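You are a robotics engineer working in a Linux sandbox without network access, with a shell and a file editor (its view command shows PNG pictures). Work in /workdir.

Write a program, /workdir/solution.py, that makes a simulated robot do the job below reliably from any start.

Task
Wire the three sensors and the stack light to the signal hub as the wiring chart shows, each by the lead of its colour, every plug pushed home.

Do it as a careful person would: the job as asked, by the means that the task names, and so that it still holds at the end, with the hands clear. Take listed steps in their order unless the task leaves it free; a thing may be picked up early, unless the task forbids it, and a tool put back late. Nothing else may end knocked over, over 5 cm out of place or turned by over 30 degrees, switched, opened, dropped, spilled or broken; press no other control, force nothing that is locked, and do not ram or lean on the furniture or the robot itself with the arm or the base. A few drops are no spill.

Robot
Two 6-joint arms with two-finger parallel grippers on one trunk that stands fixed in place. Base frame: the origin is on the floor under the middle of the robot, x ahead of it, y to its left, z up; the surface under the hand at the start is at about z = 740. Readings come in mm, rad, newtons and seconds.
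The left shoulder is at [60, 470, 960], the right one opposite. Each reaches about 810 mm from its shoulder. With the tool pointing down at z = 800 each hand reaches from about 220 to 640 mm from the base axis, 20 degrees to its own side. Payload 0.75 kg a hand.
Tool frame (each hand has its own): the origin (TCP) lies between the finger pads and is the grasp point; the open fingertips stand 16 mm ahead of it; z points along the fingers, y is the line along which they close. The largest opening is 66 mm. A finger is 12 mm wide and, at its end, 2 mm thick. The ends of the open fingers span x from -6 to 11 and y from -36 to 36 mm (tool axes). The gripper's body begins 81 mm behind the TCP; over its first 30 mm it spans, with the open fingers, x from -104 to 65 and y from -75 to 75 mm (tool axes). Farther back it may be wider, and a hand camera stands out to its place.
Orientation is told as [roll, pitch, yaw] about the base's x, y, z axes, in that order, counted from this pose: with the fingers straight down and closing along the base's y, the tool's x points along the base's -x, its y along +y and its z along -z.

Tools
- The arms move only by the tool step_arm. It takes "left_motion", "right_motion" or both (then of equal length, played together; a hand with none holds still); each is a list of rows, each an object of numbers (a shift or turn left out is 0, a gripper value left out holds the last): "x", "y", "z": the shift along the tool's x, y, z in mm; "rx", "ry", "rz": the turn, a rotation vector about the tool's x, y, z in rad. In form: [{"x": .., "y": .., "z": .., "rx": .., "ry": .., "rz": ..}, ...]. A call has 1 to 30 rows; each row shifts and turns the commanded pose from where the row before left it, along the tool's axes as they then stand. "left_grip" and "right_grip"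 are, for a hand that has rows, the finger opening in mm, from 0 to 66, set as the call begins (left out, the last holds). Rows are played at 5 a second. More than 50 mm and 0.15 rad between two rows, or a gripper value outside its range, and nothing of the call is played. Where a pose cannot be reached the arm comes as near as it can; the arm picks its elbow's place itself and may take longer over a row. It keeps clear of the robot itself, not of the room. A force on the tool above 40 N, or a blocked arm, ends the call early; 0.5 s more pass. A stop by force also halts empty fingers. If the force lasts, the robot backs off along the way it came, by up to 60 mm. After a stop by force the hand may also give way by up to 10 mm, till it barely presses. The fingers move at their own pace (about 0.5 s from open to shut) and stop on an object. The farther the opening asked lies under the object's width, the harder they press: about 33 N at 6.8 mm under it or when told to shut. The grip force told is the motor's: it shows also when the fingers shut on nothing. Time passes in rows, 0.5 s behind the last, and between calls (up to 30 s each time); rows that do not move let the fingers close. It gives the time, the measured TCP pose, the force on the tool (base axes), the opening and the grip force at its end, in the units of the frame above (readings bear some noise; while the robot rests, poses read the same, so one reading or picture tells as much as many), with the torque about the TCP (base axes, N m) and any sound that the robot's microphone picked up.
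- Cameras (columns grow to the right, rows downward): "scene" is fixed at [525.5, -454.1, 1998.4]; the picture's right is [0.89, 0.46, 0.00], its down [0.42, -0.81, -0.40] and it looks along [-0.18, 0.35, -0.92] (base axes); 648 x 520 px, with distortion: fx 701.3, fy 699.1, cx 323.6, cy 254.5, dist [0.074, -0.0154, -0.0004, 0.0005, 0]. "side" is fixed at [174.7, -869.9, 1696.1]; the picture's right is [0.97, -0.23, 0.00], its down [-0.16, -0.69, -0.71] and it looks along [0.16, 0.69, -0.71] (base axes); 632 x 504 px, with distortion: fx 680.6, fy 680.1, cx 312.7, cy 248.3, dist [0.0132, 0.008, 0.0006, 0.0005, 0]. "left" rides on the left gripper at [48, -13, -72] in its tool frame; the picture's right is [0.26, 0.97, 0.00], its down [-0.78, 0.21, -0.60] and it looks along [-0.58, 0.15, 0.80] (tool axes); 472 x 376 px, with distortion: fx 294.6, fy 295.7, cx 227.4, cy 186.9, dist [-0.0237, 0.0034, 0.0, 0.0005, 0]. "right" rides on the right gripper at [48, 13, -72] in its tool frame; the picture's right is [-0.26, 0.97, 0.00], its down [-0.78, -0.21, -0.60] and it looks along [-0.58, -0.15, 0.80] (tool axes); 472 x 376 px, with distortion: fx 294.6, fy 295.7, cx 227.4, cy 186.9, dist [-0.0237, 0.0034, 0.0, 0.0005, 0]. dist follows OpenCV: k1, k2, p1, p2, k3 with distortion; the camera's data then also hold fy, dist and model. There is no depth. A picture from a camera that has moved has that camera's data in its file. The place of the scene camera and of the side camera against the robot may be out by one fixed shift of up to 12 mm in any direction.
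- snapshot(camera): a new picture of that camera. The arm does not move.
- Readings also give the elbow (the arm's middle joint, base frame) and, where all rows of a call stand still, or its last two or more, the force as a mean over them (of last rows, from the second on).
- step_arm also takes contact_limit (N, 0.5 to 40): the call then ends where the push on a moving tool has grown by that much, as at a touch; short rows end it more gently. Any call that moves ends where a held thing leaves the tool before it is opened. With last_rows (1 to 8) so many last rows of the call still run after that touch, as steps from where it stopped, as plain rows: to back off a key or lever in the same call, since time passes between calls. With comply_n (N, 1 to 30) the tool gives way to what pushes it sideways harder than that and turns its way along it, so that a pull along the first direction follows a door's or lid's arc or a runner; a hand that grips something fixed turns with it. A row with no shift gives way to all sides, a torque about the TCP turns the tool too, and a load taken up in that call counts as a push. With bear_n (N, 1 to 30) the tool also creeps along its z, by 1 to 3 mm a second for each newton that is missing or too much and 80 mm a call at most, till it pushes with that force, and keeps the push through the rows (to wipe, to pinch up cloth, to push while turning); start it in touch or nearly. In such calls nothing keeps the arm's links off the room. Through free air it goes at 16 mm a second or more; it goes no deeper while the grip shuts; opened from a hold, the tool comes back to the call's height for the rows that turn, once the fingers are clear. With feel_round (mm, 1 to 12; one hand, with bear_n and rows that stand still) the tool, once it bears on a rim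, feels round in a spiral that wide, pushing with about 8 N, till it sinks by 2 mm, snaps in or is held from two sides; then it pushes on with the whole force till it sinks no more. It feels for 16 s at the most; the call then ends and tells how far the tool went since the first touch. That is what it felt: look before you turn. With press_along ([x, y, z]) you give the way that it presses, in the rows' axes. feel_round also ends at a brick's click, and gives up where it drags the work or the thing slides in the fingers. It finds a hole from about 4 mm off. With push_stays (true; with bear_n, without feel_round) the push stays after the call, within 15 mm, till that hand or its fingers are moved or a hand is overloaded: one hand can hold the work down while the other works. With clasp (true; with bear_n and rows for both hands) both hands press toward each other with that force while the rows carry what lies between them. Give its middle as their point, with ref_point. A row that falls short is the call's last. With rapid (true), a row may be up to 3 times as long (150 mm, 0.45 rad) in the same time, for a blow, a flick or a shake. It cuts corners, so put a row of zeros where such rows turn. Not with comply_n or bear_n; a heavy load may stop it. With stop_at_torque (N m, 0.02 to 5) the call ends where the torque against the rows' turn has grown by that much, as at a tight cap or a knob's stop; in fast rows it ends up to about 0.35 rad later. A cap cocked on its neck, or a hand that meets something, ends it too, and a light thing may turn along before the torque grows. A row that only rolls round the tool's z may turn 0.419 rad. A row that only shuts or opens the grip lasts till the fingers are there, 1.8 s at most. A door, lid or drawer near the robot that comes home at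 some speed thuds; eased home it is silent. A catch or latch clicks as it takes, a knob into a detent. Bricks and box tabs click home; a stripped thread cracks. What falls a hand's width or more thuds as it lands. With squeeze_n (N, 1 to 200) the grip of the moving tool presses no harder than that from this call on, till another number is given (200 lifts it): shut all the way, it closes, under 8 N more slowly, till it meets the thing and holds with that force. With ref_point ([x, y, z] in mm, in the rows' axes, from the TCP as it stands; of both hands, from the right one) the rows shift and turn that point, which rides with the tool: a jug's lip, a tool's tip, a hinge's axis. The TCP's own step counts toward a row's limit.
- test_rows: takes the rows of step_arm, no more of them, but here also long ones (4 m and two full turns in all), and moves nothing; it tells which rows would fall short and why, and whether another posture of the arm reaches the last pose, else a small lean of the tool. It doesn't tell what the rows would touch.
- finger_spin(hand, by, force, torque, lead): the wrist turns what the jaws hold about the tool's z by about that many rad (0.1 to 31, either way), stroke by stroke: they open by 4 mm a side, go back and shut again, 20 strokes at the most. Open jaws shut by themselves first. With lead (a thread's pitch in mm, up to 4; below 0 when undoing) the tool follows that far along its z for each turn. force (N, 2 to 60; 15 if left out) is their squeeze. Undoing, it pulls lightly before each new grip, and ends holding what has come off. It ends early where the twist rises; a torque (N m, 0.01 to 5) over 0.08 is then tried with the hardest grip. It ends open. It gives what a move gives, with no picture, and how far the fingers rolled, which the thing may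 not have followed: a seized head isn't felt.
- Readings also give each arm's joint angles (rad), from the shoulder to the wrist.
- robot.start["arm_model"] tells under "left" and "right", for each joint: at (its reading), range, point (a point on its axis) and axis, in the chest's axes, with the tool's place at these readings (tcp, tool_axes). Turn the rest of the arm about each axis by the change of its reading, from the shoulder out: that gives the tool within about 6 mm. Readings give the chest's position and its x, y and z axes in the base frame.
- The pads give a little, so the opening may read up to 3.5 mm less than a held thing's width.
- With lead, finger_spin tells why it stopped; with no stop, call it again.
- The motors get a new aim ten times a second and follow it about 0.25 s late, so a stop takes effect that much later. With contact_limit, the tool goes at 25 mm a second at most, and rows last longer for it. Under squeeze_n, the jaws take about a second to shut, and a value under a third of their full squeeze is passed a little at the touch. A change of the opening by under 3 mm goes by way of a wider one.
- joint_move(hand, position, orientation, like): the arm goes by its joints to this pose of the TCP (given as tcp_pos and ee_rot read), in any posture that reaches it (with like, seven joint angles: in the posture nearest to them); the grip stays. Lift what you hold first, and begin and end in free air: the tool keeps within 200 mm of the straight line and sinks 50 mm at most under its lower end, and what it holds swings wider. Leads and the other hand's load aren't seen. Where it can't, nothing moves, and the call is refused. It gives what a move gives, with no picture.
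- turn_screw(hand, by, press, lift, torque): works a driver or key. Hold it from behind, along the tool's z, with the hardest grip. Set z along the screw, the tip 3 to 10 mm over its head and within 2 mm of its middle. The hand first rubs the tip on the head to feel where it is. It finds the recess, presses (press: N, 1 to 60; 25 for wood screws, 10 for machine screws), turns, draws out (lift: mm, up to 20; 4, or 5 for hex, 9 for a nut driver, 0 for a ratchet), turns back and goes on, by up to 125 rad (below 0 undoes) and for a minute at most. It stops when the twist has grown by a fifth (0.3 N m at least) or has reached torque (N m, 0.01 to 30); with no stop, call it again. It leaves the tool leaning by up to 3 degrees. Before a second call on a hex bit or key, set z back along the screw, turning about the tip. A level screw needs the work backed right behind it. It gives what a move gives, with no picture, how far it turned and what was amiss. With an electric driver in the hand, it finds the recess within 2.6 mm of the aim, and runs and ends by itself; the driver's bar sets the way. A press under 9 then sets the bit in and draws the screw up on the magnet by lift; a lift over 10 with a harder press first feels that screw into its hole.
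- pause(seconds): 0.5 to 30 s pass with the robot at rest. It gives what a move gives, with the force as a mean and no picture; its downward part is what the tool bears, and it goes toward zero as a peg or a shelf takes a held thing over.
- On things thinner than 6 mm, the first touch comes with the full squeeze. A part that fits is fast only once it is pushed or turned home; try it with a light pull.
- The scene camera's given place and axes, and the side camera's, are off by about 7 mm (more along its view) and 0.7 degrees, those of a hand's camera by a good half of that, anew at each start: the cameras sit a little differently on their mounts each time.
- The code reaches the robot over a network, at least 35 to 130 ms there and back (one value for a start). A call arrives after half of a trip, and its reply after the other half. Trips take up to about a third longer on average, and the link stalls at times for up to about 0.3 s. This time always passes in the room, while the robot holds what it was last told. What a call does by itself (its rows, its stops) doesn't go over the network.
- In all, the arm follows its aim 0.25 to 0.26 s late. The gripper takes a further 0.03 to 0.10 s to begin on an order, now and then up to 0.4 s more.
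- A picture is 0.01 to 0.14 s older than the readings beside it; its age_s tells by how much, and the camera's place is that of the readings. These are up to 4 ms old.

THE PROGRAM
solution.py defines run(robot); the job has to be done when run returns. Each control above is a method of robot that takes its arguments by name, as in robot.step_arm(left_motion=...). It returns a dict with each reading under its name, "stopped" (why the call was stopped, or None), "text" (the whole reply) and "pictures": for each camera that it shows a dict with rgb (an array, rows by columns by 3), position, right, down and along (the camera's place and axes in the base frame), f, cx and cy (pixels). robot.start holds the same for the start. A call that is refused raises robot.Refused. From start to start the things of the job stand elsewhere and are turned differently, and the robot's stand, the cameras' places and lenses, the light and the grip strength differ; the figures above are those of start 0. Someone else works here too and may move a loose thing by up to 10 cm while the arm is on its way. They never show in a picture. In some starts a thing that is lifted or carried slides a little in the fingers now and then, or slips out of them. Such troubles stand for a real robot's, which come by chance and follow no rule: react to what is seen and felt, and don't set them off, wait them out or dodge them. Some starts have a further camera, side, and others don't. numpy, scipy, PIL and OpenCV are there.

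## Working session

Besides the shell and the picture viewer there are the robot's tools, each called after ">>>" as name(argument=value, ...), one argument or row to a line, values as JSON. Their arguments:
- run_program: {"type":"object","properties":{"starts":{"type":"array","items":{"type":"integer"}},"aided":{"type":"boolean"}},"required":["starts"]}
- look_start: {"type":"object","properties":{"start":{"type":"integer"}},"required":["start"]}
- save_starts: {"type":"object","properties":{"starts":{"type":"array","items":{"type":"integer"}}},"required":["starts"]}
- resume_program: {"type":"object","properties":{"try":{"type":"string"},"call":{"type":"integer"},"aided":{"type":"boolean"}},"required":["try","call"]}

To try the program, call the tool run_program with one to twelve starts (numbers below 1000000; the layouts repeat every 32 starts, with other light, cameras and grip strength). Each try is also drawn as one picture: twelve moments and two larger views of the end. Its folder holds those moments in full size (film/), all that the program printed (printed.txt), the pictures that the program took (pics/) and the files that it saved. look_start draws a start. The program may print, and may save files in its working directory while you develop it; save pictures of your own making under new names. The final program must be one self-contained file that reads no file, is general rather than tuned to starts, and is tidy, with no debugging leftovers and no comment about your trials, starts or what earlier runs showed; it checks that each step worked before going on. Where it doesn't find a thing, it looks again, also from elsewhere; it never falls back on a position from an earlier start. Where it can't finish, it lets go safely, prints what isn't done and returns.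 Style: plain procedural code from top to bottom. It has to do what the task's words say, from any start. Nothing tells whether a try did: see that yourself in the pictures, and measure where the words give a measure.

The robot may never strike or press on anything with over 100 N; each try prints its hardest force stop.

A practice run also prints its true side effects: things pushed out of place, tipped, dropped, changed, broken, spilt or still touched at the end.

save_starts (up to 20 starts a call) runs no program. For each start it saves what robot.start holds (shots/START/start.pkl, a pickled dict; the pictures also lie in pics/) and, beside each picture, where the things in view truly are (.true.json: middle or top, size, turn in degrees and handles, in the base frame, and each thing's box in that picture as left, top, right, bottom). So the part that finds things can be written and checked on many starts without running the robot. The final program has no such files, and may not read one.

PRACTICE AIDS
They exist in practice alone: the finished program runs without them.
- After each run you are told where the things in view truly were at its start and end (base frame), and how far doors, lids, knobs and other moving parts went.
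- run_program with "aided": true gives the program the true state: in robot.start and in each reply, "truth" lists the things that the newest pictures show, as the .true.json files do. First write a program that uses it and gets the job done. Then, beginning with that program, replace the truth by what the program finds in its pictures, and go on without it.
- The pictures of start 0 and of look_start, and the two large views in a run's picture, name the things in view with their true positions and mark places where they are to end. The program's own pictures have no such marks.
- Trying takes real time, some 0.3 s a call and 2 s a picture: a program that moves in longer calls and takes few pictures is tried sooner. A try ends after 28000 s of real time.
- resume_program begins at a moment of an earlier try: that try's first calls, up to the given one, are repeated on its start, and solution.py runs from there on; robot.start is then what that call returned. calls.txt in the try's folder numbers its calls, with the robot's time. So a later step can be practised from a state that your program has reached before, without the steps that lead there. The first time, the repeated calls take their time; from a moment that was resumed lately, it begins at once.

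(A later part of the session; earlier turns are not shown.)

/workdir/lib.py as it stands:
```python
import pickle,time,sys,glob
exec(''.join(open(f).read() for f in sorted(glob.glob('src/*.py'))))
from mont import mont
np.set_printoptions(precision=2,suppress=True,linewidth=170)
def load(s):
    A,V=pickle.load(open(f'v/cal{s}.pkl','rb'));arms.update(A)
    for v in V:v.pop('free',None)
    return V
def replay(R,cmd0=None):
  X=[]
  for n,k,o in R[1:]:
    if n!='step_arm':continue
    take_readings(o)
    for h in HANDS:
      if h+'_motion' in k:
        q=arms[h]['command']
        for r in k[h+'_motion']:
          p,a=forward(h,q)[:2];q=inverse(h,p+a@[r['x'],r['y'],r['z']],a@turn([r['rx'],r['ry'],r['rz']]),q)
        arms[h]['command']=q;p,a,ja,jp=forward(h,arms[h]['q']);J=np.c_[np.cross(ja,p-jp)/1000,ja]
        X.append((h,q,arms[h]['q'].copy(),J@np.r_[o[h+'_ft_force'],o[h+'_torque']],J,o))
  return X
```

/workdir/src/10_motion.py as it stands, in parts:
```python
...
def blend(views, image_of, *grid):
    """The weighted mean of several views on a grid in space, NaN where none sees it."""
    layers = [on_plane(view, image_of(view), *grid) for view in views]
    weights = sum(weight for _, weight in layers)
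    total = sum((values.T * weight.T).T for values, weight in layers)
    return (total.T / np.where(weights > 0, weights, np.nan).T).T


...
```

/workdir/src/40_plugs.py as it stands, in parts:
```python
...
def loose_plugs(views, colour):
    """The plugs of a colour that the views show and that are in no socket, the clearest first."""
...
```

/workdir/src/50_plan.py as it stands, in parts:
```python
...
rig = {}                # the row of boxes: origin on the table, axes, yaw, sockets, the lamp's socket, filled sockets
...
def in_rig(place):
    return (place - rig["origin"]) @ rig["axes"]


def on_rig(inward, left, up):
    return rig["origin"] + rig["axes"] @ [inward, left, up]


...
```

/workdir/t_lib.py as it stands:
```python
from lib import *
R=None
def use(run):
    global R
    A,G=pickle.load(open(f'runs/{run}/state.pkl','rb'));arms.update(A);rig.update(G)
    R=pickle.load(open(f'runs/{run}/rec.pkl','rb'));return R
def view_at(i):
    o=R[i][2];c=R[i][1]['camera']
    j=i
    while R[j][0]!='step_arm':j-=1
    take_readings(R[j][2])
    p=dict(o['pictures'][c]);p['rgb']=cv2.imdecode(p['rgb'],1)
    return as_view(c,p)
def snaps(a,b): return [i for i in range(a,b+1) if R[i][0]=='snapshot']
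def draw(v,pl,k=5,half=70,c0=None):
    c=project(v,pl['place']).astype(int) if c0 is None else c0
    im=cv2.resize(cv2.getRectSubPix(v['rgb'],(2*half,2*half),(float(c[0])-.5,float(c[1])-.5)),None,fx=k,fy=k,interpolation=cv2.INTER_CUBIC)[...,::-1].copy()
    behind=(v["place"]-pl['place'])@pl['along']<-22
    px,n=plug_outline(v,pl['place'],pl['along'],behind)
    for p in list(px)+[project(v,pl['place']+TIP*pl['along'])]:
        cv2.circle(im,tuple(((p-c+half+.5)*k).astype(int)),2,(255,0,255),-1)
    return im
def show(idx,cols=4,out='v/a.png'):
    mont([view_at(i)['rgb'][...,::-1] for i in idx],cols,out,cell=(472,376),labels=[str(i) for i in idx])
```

View /workdir/runs/014_start5/film.png

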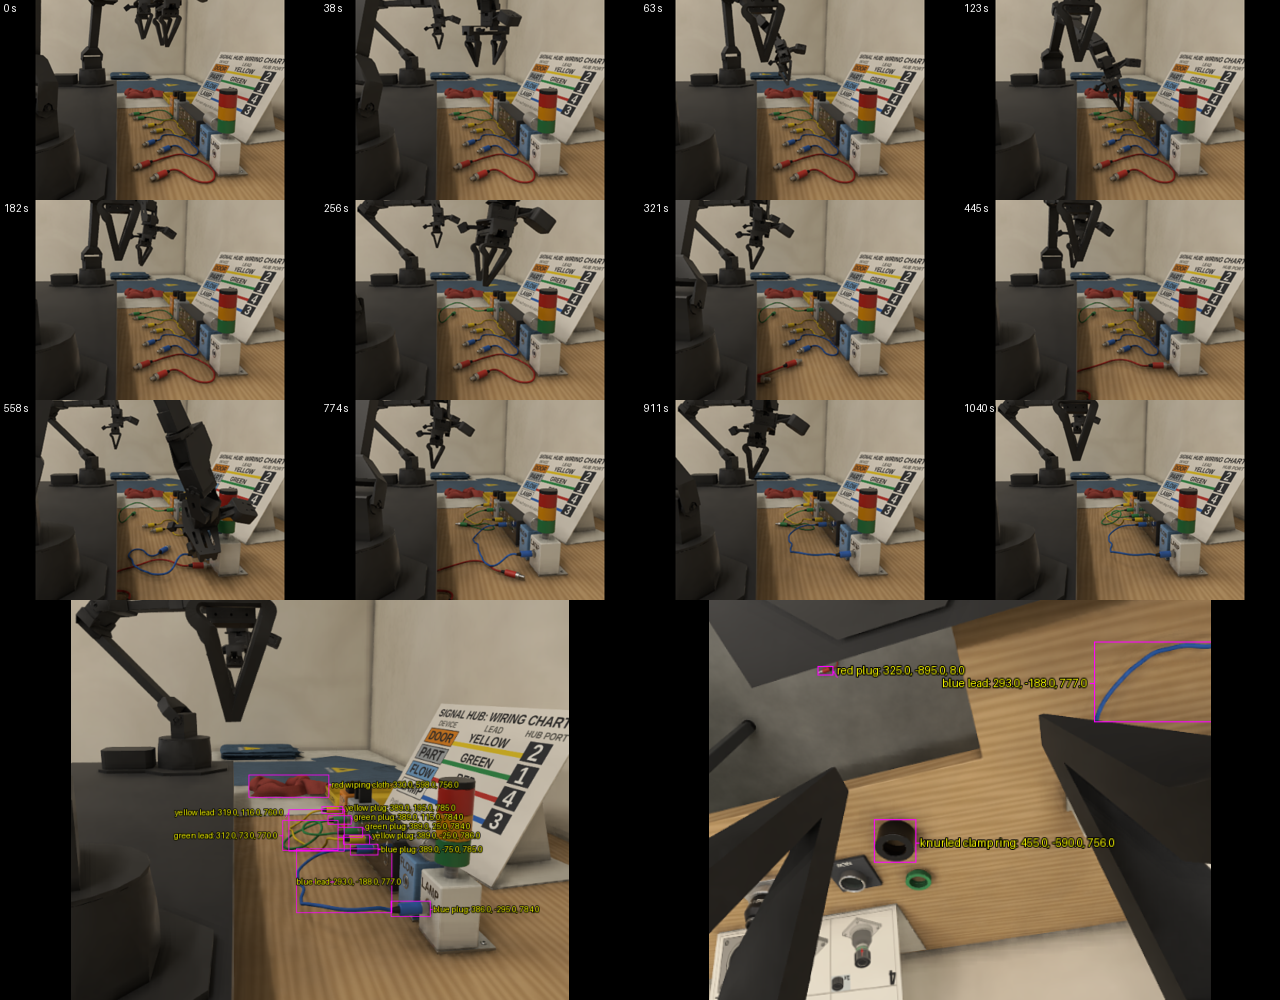

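```bash
cd /workdir && cat > t_tr.py <<'E'
from t_lib import *
import re,t_lib
def top(V,z=12):
    im=blend(V,lambda v:v['rgb'],on_rig(40,420,z),-rig['axes'][:,1]*1.5,-rig['axes'][:,0]*1.5,(560,260))
    return np.nan_to_num(im).astype(np.uint8)[...,::-1].copy()
for run in sys.argv[1:]:
    R=use(run);rig['filled']={};print(run)
    for l in open(f'runs/{run}/log.txt'):
        m=re.match(r'\[(\d+)\] plug_in  (\w+) (\d).*True',l)
        if m: rig['filled'][int(m[3])]=m[2];print('   in',m[2],m[3])
        m=re.match(r'\[(\d+)\] search  (\w+) \d (\w+).* (\d+) views',l)
        if m:
            i=int(m[1]);V=[view_at(k) for k in snaps(0,i)[-int(m[4]):]]
            print(i,' '.join('%s(%d,%d,%d h%d p%d)'%(c[0],*in_rig(p['place']),np.degrees(np.arctan2(p['along'][1],p['along'][0])),np.degrees(np.arcsin(p['along'][2]))) for c in (('green','yellow') if m[3]=='left' else ('red','blue')) if c in rig['filled'].values() for p in loose_plugs(V,c)))
E
python t_tr.py 014_start0 014_start2 014_start3 014_start4 014_start5 | tr '\n' '|' | sed 's/|014/\n\n014/g'; echo; for s in 2 3 5; do grep -B12 -A1 "push_home.*False" runs/014_start$s/log.txt | grep "tip\|push_home\|held" | cut -c1-110; done | head -90
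```

```text
014_start0|101 |   in green 1|143 |   in red 6|195 r(-98,-233,7 h-50 p0)|   in blue 7|248 g(-114,203,5 h15 p0)|   in yellow 0|291 g(-114,203,5 h15 p0) y(-163,129,5 h-31 p0)|   in yellow 3|329 r(-77,-222,7 h-61 p0) b(-159,-139,7 h60 p0)|   in blue 4|365 r(-77,-222,7 h-61 p0)|   in red 5|404 g(-104,185,5 h10 p0)|   in green 2

014_start2|101 |141 |   in green 1|180 |207 |   in red 6|246 r(-131,-214,7 h-106 p0)|   in blue 7|298 g(-147,242,11 h30 p-18)|314 g(-147,242,11 h30 p-18)|332 g(-141,243,12 h31 p-18)|350 g(-141,243,11 h31 p-18)|366 g(-141,243,12 h31 p-17)|384 g(-141,243,12 h31 p-18)|   in yellow 3|426 r(-135,-215,12 h-103 p-17) b(-103,-161,20 h35 p-30)|450 r(-138,-208,7 h-104 p0) b(-127,-151,15 h42 p-20)|   in blue 4|486 r(-112,-179,7 h-102 p0)|   in red 5|525 g(-103,279,6 h64 p0) y(-150,139,5 h-179 p1)|   in green 2

014_start3|101 |   in green 1|143 |   in red 6|193 r(-135,-238,7 h-77 p0)|   in blue 7|247 g(-66,217,6 h57 p-3)|   in yellow 0|288 g(-20,181,7 h41 p0) y(-134,16,6 h-67 p0)|   in yellow 3|326 r(-128,-236,7 h93 p-3) b(-144,-145,7 h45 p1)|   in blue 4|363 r(-116,-187,6 h-98 p-4)|   in red 5|402 g(-20,181,6 h41 p0)|414 g(-20,181,7 h41 p0)|426 g(-20,181,7 h41 p0)

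014_start4|101 |127 |   in green 1|181 |   in red 6|224 r(-189,-354,5 h-75 p0)|   in blue 7|278 g(-109,315,7 h-174 p0)|   in yellow 0|316 g(-109,315,7 h-174 p0) y(-158,35,6 h-69 p2)|   in yellow 3|354 r(-188,-353,5 h-78 p0) b(-79,29,7 h74 p4)|   in blue 4|392 r(-188,-353,5 h-78 p0)|   in red 5|432 g(-109,315,8 h-174 p0)|   in green 2

014_start5|101 |   in green 1|142 |194 |282 |295 |   in blue 7|359 g(-160,250,9 h73 p-5)|   in yellow 0|399 g(-159,236,7 h74 p0) y(-148,153,8 h-88 p0)|   in yellow 3|437 b(-100,-128,9 h44 p0)|   in blue 4|510 |571 |621 |633 g(-130,104,7 h157 p0)|   in green 2|
[110] held_plug  left green -> <[ 1.4  0.4 10.7] pitch 6.4>
[115] held_plug  left green -> <[ 1.6  0.4 11. ] pitch 6.8>
[118] held_plug  left green -> <[ 1.8  0.3 10.8] pitch 6.9>
[119]       tip [-11.   -1.2  -0.6] F [-6.3  4.7  0.5] gap 13.9
[120]       tip [-4.3 -0.2 -0.2] F [-7.3  6.   0.9] gap 13.9
[121]       tip [-0.9 -1.8 -0.3] F [-12.1   7.5   3.4] gap 13.9
[122]       tip [-0.6 -2.6 -2.5] F [-17.4  11.4   3.5] gap 13.9
[123]       tip [ 0.5 -2.5 -4.8] F [-21.4  12.7   3.2] gap 14.0
[124]       tip [ 2.8 -0.8 -4.4] F [-4.9  4.9 -3. ] gap 13.9
[124] push_home  left [468.5 114.3 797.   -0.4   6.9   0. ] -> False
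[126] held_plug  left green -> <[ 1.6  0.4 10.6] pitch -4.0>
[255] held_plug  right blue -> <[ 0.8  0.4 11. ] pitch 14.1>
[260] held_plug  right blue -> <[ 0.9  0.4 11.5] pitch 13.4>
[263] held_plug  right blue -> <[ 0.9  0.4 11.5] pitch 13.2>
[264]       tip [-10.1   2.4   0.4] F [-7.6 -0.8  3.4] gap 13.9
[265]       tip [-4.7  2.1 -0. ] F [-5.8 -1.5  2.4] gap 13.9
[266]       tip [ 0.8  2.1 -0.9] F [-10.7  -2.6   3.9] gap 13.9
[267]       tip [ 0.9  3.4 -2.7] F [-18.   -3.1   5.6] gap 13.9
[268]       tip [ 1.4  5.  -5.1] F [-24.2  -3.    5.7] gap 13.9
[269]       tip [ 0.6  6.2 -5.3] F [-2.3  0.3 -1. ] gap 13.9
[269] push_home  right [ 463.4 -301.3  797.1   -0.4   13.2   30. ] -> False
[271] held_plug  right blue -> <[ 1.   0.4 11.3] pitch 8.3>
[151] held_plug  right red -> <[ 2.5  0.5 11.5] pitch 14.7>
[156] held_plug  right red -> <[ 2.4  0.6 11.6] pitch 14.4>
[159] held_plug  right red -> <[ 2.5  0.6 11.6] pitch 14.5>
[160]       tip [-10.6   1.8  -0.6] F [-5.7 -3.9  2.1] gap 13.6
[161]       tip [-4.5  2.9 -1.6] F [-5.8 -3.5  0.6] gap 13.6
[162]       tip [ 0.6  1.  -0.7] F [-7.  -3.7  0.9] gap 13.6
[163]       tip [ 0.6  2.4 -3.2] F [-14.3  -6.1   3.2] gap 13.6
[164]       tip [ 0.8  3.  -4.5] F [-19.3  -6.5   5.9] gap 13.6
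[165]       tip [ 0.2  3.9 -5. ] F [-3.2 -1.5 -0.4] gap 13.6
[165] push_home  right [ 467.7 -215.1  801.2   -0.2   14.5    0. ] -> False
[167] held_plug  right red -> <[ 2.5  0.5 11.6] pitch 13.9>
[203] held_plug  right blue -> <[1.7 0.5 9.5] pitch 13.0>
[208] held_plug  right blue -> <[ 1.6  0.3 10.1] pitch 12.9>
[211] held_plug  right blue -> <[ 1.6  0.4 10. ] pitch 12.9>
[212]       tip [-9.2  1.  -0.1] F [-4.9  0.   1.9] gap 13.7
[213]       tip [-3.4  2.1  0.2] F [-6.5 -0.9  2.4] gap 13.7
[214]       tip [ 1.7  1.2 -0.8] F [-5.3 -1.   3.2] gap 13.7
[215]       tip [ 1.9  1.9 -2.7] F [-13.3  -2.7   4.1] gap 13.7
[216]       tip [ 1.8  2.8 -3.9] F [-20.1  -1.7   7.9] gap 13.7
[217]       tip [ 1.3  3.3 -4. ] F [ 0.1  0.5 -2.2] gap 13.7
[217] push_home  right [ 466.9 -300.   798.5   -0.2   12.9   30. ] -> False
[219] held_plug  right blue -> <[ 1.6  0.4 10. ] pitch 12.4>
[204] held_plug  right red -> <[ 0.7  0.5 10.3] pitch 8.0>
[208] held_plug  right red -> <[ 0.7  0.5 10.5] pitch 7.4>
[211] held_plug  right red -> <[ 0.9  0.5 10.5] pitch 8.2>
[212]       tip [-9.7  0.7 -0. ] F [-4.8 -3.1  2.6] gap 13.7
[213]       tip [-2.4  0.7 -0.3] F [-4.9 -4.9  0.9] gap 13.7
[214]       tip [-0.5  1.4 -0.7] F [-8.6 -5.3  3.5] gap 13.7
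[215]       tip [-0.1  2.  -2.2] F [-13.7  -5.1   5.8] gap 13.7
[216]       tip [-0.2  2.3 -3.5] F [-20.8  -5.9   4.3] gap 13.7
[217]       tip [-0.7  2.4 -3.6] F [2.2 1.7 1. ] gap 13.7
[217] push_home  right [ 381.7 -216.6  794.6   -0.1    8.2    0. ] -> False
[219] held_plug  right red -> <[ 1.   0.5 10.3] pitch 6.9>
[222] held_plug  right red -> <[ 0.9  0.5 10.4] pitch 6.9>
[223]       tip [-9.6 -0.  -0.3] F [-4.6 -3.7  1.4] gap 13.7
[224]       tip [-4.1 -0.4 -0.5] F [-3.8 -4.2  0.4] gap 13.7
[225]       tip [-0.2  0.1 -1.3] F [-9.5 -3.9  3. ] gap 13.7
[226]       tip [-0.   0.8 -2.2] F [-12.8  -3.8   4.3] gap 13.7
[227]       tip [ 0.1  1.  -4.3] F [-19.9  -6.    5.3] gap 13.7
[228]       tip [-0.8  1.7 -4.4] F [-0.2  0.  -0.1] gap 13.7
[228] push_home  right [ 382.  -216.5  794.6   -0.1    6.9    0. ] -> False
[230] held_plug  right red -> <[ 0.8  0.5 10.4] pitch 3.0>
[305] held_plug  right blue -> <[-2.5  0.4 12.2] pitch 14.4>
[310] held_plug  right blue -> <[-2.4  0.3 12.8] pitch 14.3>
[313] held_plug  right blue -> <[-2.3  0.3 12.7] pitch 14.4>
[314]       tip [-10.3   0.6   0.3] F [-5.2  0.2  3.2] gap 13.5
[315]       tip [-4.1  2.1  1.6] F [-4.3 -0.5  2. ] gap 13.5
[316]       tip [-0.4  3.3  0.5] F [-6.5 -1.   2.2] gap 13.5
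[317]       tip [-0.1  4.1 -1.1] F [-11.9  -1.9   3.5] gap 13.5
[318]       tip [ 0.4  5.3 -2.9] F [-20.3  -2.5   6.2] gap 13.5
[319]       tip [-0.8  6.6 -3.2] F [ 5.1  0.7 -3.1] gap 13.5
[319] push_home  right [ 377.1 -302.2  793.8   -0.1   14.4   30. ] -> False
[321] held_plug  right blue -> <[-2.5  0.3 12.8] pitch 11.7>
[324] held_plug  right blue -> <[-2.5  0.3 12.6] pitch 11.9>
[325]       tip [-8.2  0.7  0.4] F [-5.3 -1.6  2.8] gap 13.5
[326]       tip [-2.3  1.3  0.3] F [-5.8 -0.4  1.5] gap 13.5
[327]       tip [ 0.2  1.9 -0.8] F [-8.1 -1.3  2.5] gap 13.5
[328]       tip [-0.1  3.6 -4. ] F [-15.1  -0.6   2.5] gap 13.5
[329]       tip [ 0.6  4.4 -5.9] F [-18.8  -1.2   3.7] gap 13.5
[330]       tip [ 0.3  4.9 -5.7] F [-1.  -1.3 -0.1] gap 13.5
[330] push_home  right [ 377.5 -302.3  793.9   -0.1   11.9   30. ] -> False
[332] held_plug  right blue -> <[-2.6  0.3 12.6] pitch 8.8>
```

```bash
cd /workdir && ls && wc -l src/*.py dev/*.py && cat src/0*.py src/10_motion.py src/20_calib.py
```

```text
ba0.pkl
ba0.py
cam.py
dev
kin.py
lg.sh
lib.py
mk.sh
mont.py
pics
runs
shots
solution.py
src
start0
t1.py
t2.py
t3.py
t4.py
t5.py
t6.py
t7.py
t8.py
t9.py
t_cal.py
t_fing.py
t_ih.py
t_ih2.py
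t_lay.py
t_lib.py
t_off.py
t_pl.py
t_pl2.py
t_pu.py
t_re.py
t_re2.py
t_show.py
t_tr.py
t_w.py
v
  305 src/10_motion.py
  110 src/20_calib.py
   62 src/30_row.py
  143 src/40_plugs.py
  181 src/50_plan.py
   44 src/55_survey.py
  170 src/60_job.py
    9 dev/common.py
   17 dev/e1.py
   14 dev/e2.py
   11 dev/e3.py
   27 dev/e4.py
   31 dev/e5.py
   30 dev/e6.py
   19 dev/e7.py
   15 dev/e8.py
   16 dev/e9.py
   41 dev/lib0.py
   38 dev/lib1.py
   71 dev/rec.py
   11 dev/shot.py
    7 dev/tmpmask.py
 1372 total
"""Wire three sensors and a stack light to the signal hub, as the wiring chart shows.

Lengths are in mm. A hand's pose is [x, y, z, yaw, tilt, roll] with the angles in degrees: yaw is the heading of a
held plug, tilt leans the fingertips that way, and roll turns the hand about that heading.
"""
import cv2
import numpy as np
from scipy import ndimage, sparse
from scipy.optimize import least_squares
from scipy.sparse.linalg import spsolve
from scipy.spatial.transform import Rotation

HANDS = ("left", "right")
SIDE = {"left": 1, "right": -1}
TABLE = 740.0
UP = np.array([0.0, 0.0, 1.0])
TOOL_DOWN = np.diag([-1.0, 1.0, -1.0])
JOINTS = [0, 1, 3, 4, 5, 6]
LAG = np.array([[-3, -30, -4, -5, -7, -4], [3, 10, 13, 4, 4, 4]]) * 1e-3   # command less angle as a joint falls or rises
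STIFFNESS = np.array([150, 265, 450, 80, 136, 20.0])                        # of the joints, N m per rad
FINGER = np.array([[8.3, 0, 16], [-1.4, 0, 16], [8.3, 1.9, 16], [-1.4, 1.9, 16], [16.6, 19.8, -25], [-28.5, 7.6, -60],
                   [23, 7, -41], [23, 28, -41], [15, 8, -57], [20, 70, -50]])      # a shut finger's corners, tool frame

arms = {}       # per hand: kinematic model, calibration, last readings and last command


# ---------------------------------------------------------------- kinematics

def unit(v):
    return v / np.maximum(np.linalg.norm(v, axis=-1, keepdims=True), 1e-12)


def turn(vector):
    return cv2.Rodrigues(np.asarray(vector, float))[0]


def turn_of(matrix):
    return Rotation.from_matrix(matrix).as_rotvec()


def wrap(degrees):
    return (degrees + 180) % 360 - 180


def heading(degrees):
    return np.array([np.cos(np.radians(degrees)), np.sin(np.radians(degrees)), 0.0])


def tool_axes(pose):
    yaw, tilt, roll = np.radians(pose[3:])
    return turn([0, 0, yaw]) @ turn([roll, 0, 0]) @ turn([0, -tilt, 0]) @ TOOL_DOWN


def forward(hand, q):
    """The tool's place and axes, and each joint's axis and point, at joint angles q."""
    arm = arms[hand]
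    axes, shift, joint_axes, joint_points = np.eye(3), np.zeros(3), [], []
    for axis, point, angle in zip(arm["axis"], arm["point"], q - arm["at"]):
        joint_axes.append(axes @ axis)
        joint_points.append(axes @ point + shift)
        step = turn(axis * angle)
        shift = shift + axes @ (point - step @ point)
        axes = axes @ step
    return axes @ arm["tcp"] + shift, axes @ arm["tool"], np.array(joint_axes), np.array(joint_points)


def inverse(hand, place, axes, q):
    """Joint angles near q for a tool place and axes, or None where the arm does not reach."""
    for _ in range(40):
        now, now_axes, joint_axes, joint_points = forward(hand, q)
        error = np.r_[place - now, 200 * cv2.Rodrigues(axes @ now_axes.T)[0].ravel()]
        if np.abs(error).max() < 0.02:
            return q
        jacobian = np.c_[np.cross(joint_axes, now - joint_points), 200 * joint_axes].T
        step = np.linalg.solve(jacobian.T @ jacobian + 4 * np.eye(6), jacobian.T @ error)
        q = q + step * min(1, 0.4 / np.abs(step).max())
    return None


def joints_for(hand, pose, near=None):
    """The joint readings at which the hand truly has this pose, or None if it is out of range."""
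    arm = arms[hand]
    if near is None:
        reach = pose[:3] - arm["point"][1]
        swing = -SIDE[hand] * np.arctan2(reach[1], reach[0])
        near = np.array([swing, 0.4, 1.6, 0, 1.1, swing + SIDE[hand] * np.radians(pose[3])])
    q = inverse(hand, np.asarray(pose[:3], float), tool_axes(pose), near + arm["offset"])
    if q is None:
        return None
    q = q - arm["offset"]
    return q if np.all(q > arm["range"][:, 0] + 0.04) and np.all(q < arm["range"][:, 1] - 0.04) and q[4] > 0.2 else None


def tool_now(hand):
    """The true place and axes of the tool."""
    return forward(hand, arms[hand]["q"] + arms[hand]["offset"])[:2]


def pose_now(hand):
    place, axes = tool_now(hand)
    yaw, roll, pitch = Rotation.from_matrix(axes @ TOOL_DOWN).as_euler("ZXY", degrees=True)
    q = arms[hand]["q"]
    about = SIDE[hand] * np.degrees(q[5] + q[3] * np.cos(q[4]) - q[0])
    return np.r_[place, about + wrap(yaw - about), -pitch, roll]


def take_readings(reply):
    for hand, arm in arms.items():
        axes = Rotation.from_euler("xyz", reply[hand + "_ee_rot"]).as_matrix() @ TOOL_DOWN
        rough = np.array(reply[hand + "_joint angles"])[JOINTS]
        fine = inverse(hand, np.array(reply[hand + "_tcp_pos"]), axes, rough)
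        arm["q"] = fine if fine is not None and np.abs(fine - rough).max() < 0.01 else rough
        arm["gap"] = reply[hand + "_finger_gap"]
        arm["force"] = np.array(reply[hand + "_ft_force"])


def set_up_arms(start):
    chest, chest_axes = np.array(start["chest position"]), np.array(start["chest axes"]).T
    for hand in HANDS:
        model = start["arm_model"][hand]
        arms[hand] = {
            "at": np.array(model["at"])[JOINTS], "range": np.array(model["range"])[JOINTS],
            "axis": unit(np.array(model["axis"])[JOINTS] @ chest_axes.T),
            "point": np.array(model["point"])[JOINTS] @ chest_axes.T + chest,
            "tcp": chest_axes @ model["tcp"] + chest,
            "tool": turn(turn_of(chest_axes @ np.array(model["tool_axes"]).T)),
            "offset": np.zeros(6), "mount_error": np.zeros(6), "lag": LAG.copy()}
    take_readings(start)
    for hand, arm in arms.items():
        place, axes = forward(hand, arm["q"])[:2]
        picture = start["pictures"][hand]
        arm["mount"] = axes.T @ (picture["position"] - place), axes.T @ picture_axes(picture)
        arm["command"] = arm["q"].copy()


# ---------------------------------------------------------------- moving

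def play(robot, hand, commands, grip=None, **options):
    """Send a run of joint commands as rows. Returns the last reply."""
    arm = arms[hand]
    steps = [arm["command"]]
    for q in commands:
        before, after = forward(hand, steps[-1]), forward(hand, q)
        size = max(np.linalg.norm(after[0] - before[0]) / 45, np.linalg.norm(turn_of(before[1].T @ after[1])) / 0.135)
        steps += list(np.linspace(steps[-1], q, int(size) + 2)[1:])
    if grip is not None:
        options[hand + "_grip"] = float(grip)
    for first in range(0, len(steps) - 1, 30):
        frames = [forward(hand, q)[:2] for q in steps[first:first + 31]]
        rows = [dict(zip(("x", "y", "z", "rx", "ry", "rz"), map(float, [*(a.T @ (end - p)), *turn_of(a.T @ b)])))
                for (p, a), (end, b) in zip(frames, frames[1:])]
        reply = robot.step_arm(**{hand + "_motion": rows}, **options)
        take_readings(reply)
        arm["command"] = arm["q"].copy() if reply["stopped"] else steps[first + len(rows)]
        if reply["stopped"]:
            break
    return reply


def with_lag(hand, path):
    """Commands that lead each joint by its friction lag, so that the arm follows the joint path."""
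    arm = arms[hand]
    at, lead, commands = arm["q"].copy(), np.clip(arm["command"] - arm["q"], *arm["lag"]), []
    for q in path:
        moving = np.abs(q - at) > 0.001
        lead = np.where(moving, np.where(q > at, arm["lag"][1], arm["lag"][0]), lead)
        at = np.where(moving, q, at)
        commands.append(at + lead)
    return commands


def joint_path(hand, poses, step=35):
    """Joint readings along straight stretches through the poses, or None if one is out of range."""
    here, q, path = pose_now(hand), arms[hand]["q"], []
    for pose in poses:
        change = np.asarray(pose, float) - here
        count = int(max(np.linalg.norm(change[:3]) / step, np.linalg.norm(change[3:]) / (step / 5))) + 1
        for share in np.arange(1, count + 1) / count:
            q = joints_for(hand, here + share * change, q)
            if q is None:
                return None
            path.append(q)
        here = here + change
    return path


def move(robot, hand, *poses, grip=None, step=35, **options):
    """Go through the poses in free air, learning the joints' lag. Returns the reply, or None if out of range."""
    arm, path = arms[hand], joint_path(hand, poses, step)
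    if path is None:
        return None
    before, commands = arm["q"], with_lag(hand, path)
    reply = play(robot, hand, commands + commands[-1:] * 2, grip, **options)
    asked = path[-1] - (path[-2] if len(path) > 1 else before)
    for j in np.flatnonzero(np.abs(asked) > 0.002) if not reply["stopped"] else []:
        way, short = int(asked[j] > 0), path[-1][j] - arm["q"][j]
        change = np.clip(short, -0.012, 0.012) * (0.25, 0.7, 0.7, 0.1, 0.15, 0.1)[j]
        arm["lag"][way, j] = np.clip(arm["lag"][way, j] + change, *(LAG[way, j] + np.array([-1, 1]) * np.ptp(LAG[:, j])))
    return reply


def push_lead(hand, q, force):
    """What the joint commands need in addition for the tool to push with a force."""
    place, _, joint_axes, joint_points = forward(hand, q + arms[hand]["offset"])
    return np.cross(joint_axes, place - joint_points) @ force / 1000 / STIFFNESS


def set_grip(robot, hand, opening, rows=3, **options):
    return play(robot, hand, [arms[hand]["command"]] * rows, opening, **options)


# ---------------------------------------------------------------- cameras

def picture_axes(picture):
    return turn(turn_of(np.array([picture["right"], picture["down"], picture["along"]]).T))


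def look(robot, camera):
    """A new picture, undistorted, with the joint readings that belong to it."""
    return as_view(camera, robot.snapshot(camera=camera)["pictures"][camera])


def as_view(camera, picture):
    lens = np.array([[picture["f"], 0, picture["cx"]], [0, picture.get("fy", picture["f"]), picture["cy"]], [0, 0, 1]])
    height, width = picture["rgb"].shape[:2]
    maps = cv2.initUndistortRectifyMap(lens, np.array(picture.get("dist", np.zeros(5)), float), None, lens,
                                       (width, height), cv2.CV_32FC1)
    view = {"camera": camera, "lens": lens, "place": np.array(picture["position"], float), "axes": picture_axes(picture),
            "rgb": cv2.remap(np.ascontiguousarray(picture["rgb"]), *maps, cv2.INTER_CUBIC, borderMode=cv2.BORDER_REPLICATE)}
    if camera in arms:
        arm = arms[camera]
        axes = view["axes"] @ arm["mount"][1].T
        q = inverse(camera, view["place"] - axes @ arm["mount"][0], axes, arm["q"])
        view.update(q=arm["q"] if q is None else q, gap=arm["gap"])
        place_view(view)
    return view


def true_mount(hand, error=None):
    """The hand camera's place and axes in the tool frame."""
    error = arms[hand]["mount_error"] if error is None else error
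    return arms[hand]["mount"][0] + error[:3], turn(error[3:]) @ arms[hand]["mount"][1]


def place_view(view):
    hand = view["camera"]
    place, axes = forward(hand, view["q"] + arms[hand]["offset"])[:2]
    mount = true_mount(hand)
    view.update(tool=(place, axes), place=place + axes @ mount[0], axes=axes @ mount[1])


def project(view, points):
    local = (np.asarray(points, float) - view["place"]) @ view["axes"]
    pixels = local[..., :2] / np.maximum(local[..., 2:], 1e-3)
    return pixels * np.diag(view["lens"])[:2] + view["lens"][:2, 2]


def rays(view, pixels):
    flat = (np.asarray(pixels, float) - view["lens"][:2, 2]) / np.diag(view["lens"])[:2]
    return unit(np.concatenate([flat, np.ones_like(flat[..., :1])], -1) @ view["axes"].T)


def sample(image, pixels, outside=0.0):
    """Image values at the pixels, interpolated."""
    flat = np.clip(pixels, -1e4, 1e4).reshape(-1, 2).astype(np.float32)
    padded = np.resize(flat, (-(-len(flat) // 1024) * 1024, 2)).reshape(-1, 1024, 2)
    values = cv2.remap(np.asarray(image, np.float32), padded, None, cv2.INTER_LINEAR, borderValue=(outside,) * 3)
    return values.reshape(-1, *image.shape[2:])[:len(flat)].reshape(pixels.shape[:-1] + image.shape[2:])



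def in_sight(view):
    """The pixels of a view that the hand's own fingers leave free."""
    if "free" not in view:
        free = np.ones(view["rgb"].shape[:2], np.uint8)
        if "tool" in view:
            place, axes = view["tool"]
            for side in (-1, 1):
                corners = (FINGER + [0, view["gap"] / 2, 0]) * [1, side, 1]
                cv2.fillConvexPoly(free, cv2.convexHull(project(view, place + corners @ axes.T).round().astype(np.int32)), 0)
        view["free"] = cv2.erode(free, np.ones((3, 3))) > 0
    return view["free"]


def on_plane(view, image, corner, across, down, size):
    """What a view shows on a grid in space, and how much that counts: nothing where hidden, more where near."""
    to_pixels = view["lens"] @ view["axes"].T @ np.array([across, down, corner - view["place"]]).T
    depth = (to_pixels[2, 0] * np.arange(size[0]) + to_pixels[2, 1] * np.arange(size[1])[:, None] + to_pixels[2, 2])
    values, free = (cv2.warpPerspective(np.asarray(source, np.float32), to_pixels, size, flags=cv2.INTER_LINEAR | cv2.WARP_INVERSE_MAP)
                    for source in (image, in_sight(view)))
    return values, np.float32((free > 0.99) & (depth > 30)) * np.float32(200 / np.maximum(depth, 100)) ** 3


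def blend(views, image_of, *grid):
    """The weighted mean of several views on a grid in space, NaN where none sees it."""
    layers = [on_plane(view, image_of(view), *grid) for view in views]
    weights = sum(weight for _, weight in layers)
    total = sum((values.T * weight.T).T for values, weight in layers)
    return (total.T / np.where(weights > 0, weights, np.nan).T).T


def grey_of(view):
    if "grey" not in view:
        view["grey"] = view["rgb"].astype(np.float32).mean(2)
    return view["grey"]

# ---------------------------------------------------------------- calibration

def features(view):
    """SIFT points and descriptors of a view, clear of the fingers."""
    if "features" not in view:
        grey = cv2.cvtColor(view["rgb"], cv2.COLOR_RGB2GRAY)
        free = cv2.erode(in_sight(view).astype(np.uint8), np.ones((15, 15)))
        points, codes = cv2.SIFT_create(700, contrastThreshold=0.012).detectAndCompute(grey, free)
        codes = np.zeros((0, 128), np.float32) if codes is None else np.sqrt(codes / codes.sum(1, keepdims=True))
        view["features"] = np.array([p.pt for p in points]).reshape(-1, 2) - 0.25, codes
    return view["features"]


def matches(one, other):
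    """Index pairs of features that two views share and that agree with one camera motion."""
    (pixels_a, codes_a), (pixels_b, codes_b) = features(one), features(other)
    if min(len(pixels_a), len(pixels_b)) < 12:
        return []
    pairs = np.array([(m.queryIdx, m.trainIdx) for m, second in cv2.BFMatcher().knnMatch(codes_a, codes_b, k=2)
                      if m.distance < 0.75 * second.distance], int).reshape(-1, 2)
    along = one["place"] + np.geomspace(80, 800, 30)[:, None, None] * rays(one, pixels_a[pairs[:, 0]])
    agreement = (unit(along - other["place"]) * rays(other, pixels_b[pairs[:, 1]])).sum(-1).max(0, initial=0)
    pairs = pairs[agreement > np.cos(np.radians(6 if one["camera"] == other["camera"] else 14))]
    if len(pairs) < 12:
        return []
    flat_a, flat_b = ((p - v["lens"][:2, 2]) / np.diag(v["lens"])[:2]
                      for p, v in ((pixels_a[pairs[:, 0]], one), (pixels_b[pairs[:, 1]], other)))
    inliers = cv2.findEssentialMat(flat_a, flat_b, np.eye(3), cv2.RANSAC, 0.999, 1 / 300)[1]
    return pairs[inliers.ravel() > 0] if inliers is not None and inliers.sum() >= 10 else []


def crossing(origins, directions):
    """The point nearest to some rays."""
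    across = np.eye(3) - directions[:, :, None] * directions[:, None, :]
    return np.linalg.solve(across.sum(0) + 1e-9 * np.eye(3), np.einsum("nij,nj->i", across, origins))


def feature_tracks(views):
    """Points seen in three views or more: their rough places, and rows of (view, point, column, row)."""
    parent = {}

    def root(key):
        while parent.setdefault(key, key) != key:
            key = parent[key]
        return key

    for i, one in enumerate(views):
        for j, other in enumerate(views[:i]):
            for a, b in matches(one, other):
                parent[root((i, a))] = root((j, b))
    tracks = {}
    for key in list(parent):
        tracks.setdefault(root(key), []).append(key)
    points, seen = [], []
    for track in tracks.values():
        if len(track) >= 3 and len({i for i, _ in track}) == len(track):
            pixels = [features(views[i])[0][k] for i, k in track]
            origins = np.array([views[i]["place"] for i, _ in track])
            directions = np.array([rays(views[i], pixel) for (i, _), pixel in zip(track, pixels)])
            point = crossing(origins, directions)
            if TABLE - 80 < point[2] < TABLE + 320 and point[0] < 950 and ((point - origins) * directions).sum(1).min() > 70:
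                seen += [(i, len(points), *pixel) for (i, _), pixel in zip(track, pixels)]
                points.append(point)
    return np.array(points).reshape(-1, 3), np.array(seen).reshape(-1, 4)


def calibrate(views):
    """Find both arms' joint offsets and camera mounts by bundle adjustment. Returns good sightings per hand."""
    points, seen = feature_tracks(views)
    which, track, pixels = seen[:, 0].astype(int), seen[:, 1].astype(int), seen[:, 2:]
    count, shared = len(views), 12 * len(HANDS)
    spread = np.r_[np.tile([0.012, 0.015, 0.02, 0.04, 0.04, 0.04, 3, 3, 3, 0.005, 0.005, 0.005], len(HANDS)),
                   np.tile([0.4, 0.4, 0.4, 0.001, 0.001, 0.001], count)]
    values = np.r_[np.ravel([np.r_[arms[h]["offset"], arms[h]["mount_error"]] for h in HANDS]), np.zeros(6 * count)]
    focal, centre = (np.array([part(v["lens"]) for v in views])[which] for part in (lambda m: np.diag(m)[:2], lambda m: m[:2, 2]))
    miss = np.zeros(0)
    for tolerance in np.repeat([30, 10, 4, 1.5, 0.7], [3, 3, 3, 4, 5]) if len(seen) else []:
        places, axes, chain = np.zeros((count, 3)), np.zeros((count, 3, 3)), np.zeros((count, 6, len(values)))
        for i, view in enumerate(views):
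            first, own = 12 * HANDS.index(view["camera"]), shared + 6 * i
            tcp, tool, joint_axes, joint_points = forward(view["camera"], view["q"] + values[first:first + 6])
            mount = true_mount(view["camera"], values[first + 6:first + 12])
            places[i] = tcp + tool @ mount[0] + values[own:own + 3]
            axes[i] = turn(values[own + 3:own + 6]) @ tool @ mount[1]
            chain[i, :, first:first + 6] = np.c_[np.cross(joint_axes, places[i] - joint_points), joint_axes].T
            chain[i, :, first + 6:first + 12] = np.kron(np.eye(2), tool)
            chain[i, :, own:own + 6] = np.eye(6)
        arm_to = points[track] - places[which]
        local = np.einsum("ni,nij->nj", arm_to, axes[which])
        depth = np.maximum(local[:, 2:], 30)
        error = local[:, :2] / depth * focal + centre - pixels
        by_point = (axes[which][:, :, :2] - axes[which][:, :, 2:] * (local[:, :2] / depth)[:, None]).transpose(0, 2, 1)
        by_point = by_point * (focal / depth)[:, :, None]
        by_camera = np.concatenate([-by_point, np.cross(by_point, arm_to[:, None])], 2)
        blocks = [sparse.bsr_matrix((block, index, np.arange(len(seen) + 1)), (2 * len(seen), width)).tocsr()
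                  for block, index, width in ((by_camera, which, 6 * count), (by_point, track, points.size))]
        jacobian = sparse.hstack([blocks[0] @ sparse.csr_matrix(chain.reshape(6 * count, -1)), blocks[1]]).tocsr()
        miss = np.linalg.norm(error, axis=1)
        weight = np.repeat(1 / (1 + (miss / tolerance) ** 2), 2) / (0.5 * max(tolerance, 1)) ** 2
        normal = jacobian.T @ sparse.diags(weight) @ jacobian + sparse.diags(np.r_[spread ** -2, np.full(points.size, 1e-4)])
        step = spsolve(normal.tocsc(), jacobian.T @ (weight * error.ravel()) + np.r_[values / spread ** 2, np.zeros(points.size)])
        values, points = values - step[:len(values)], points - step[len(values):].reshape(-1, 3)
    for k, hand in enumerate(HANDS):
        arms[hand]["offset"], arms[hand]["mount_error"] = values[12 * k:12 * k + 6], values[12 * k + 6:12 * k + 12]
    for view in views:
        place_view(view)
    calibrate.dbg = values, points, miss, which
    return {hand: int(sum(views[i]["camera"] == hand for i in which[miss < 1])) for hand in HANDS}
cat: 'src/0*.py': No such file or directory
```

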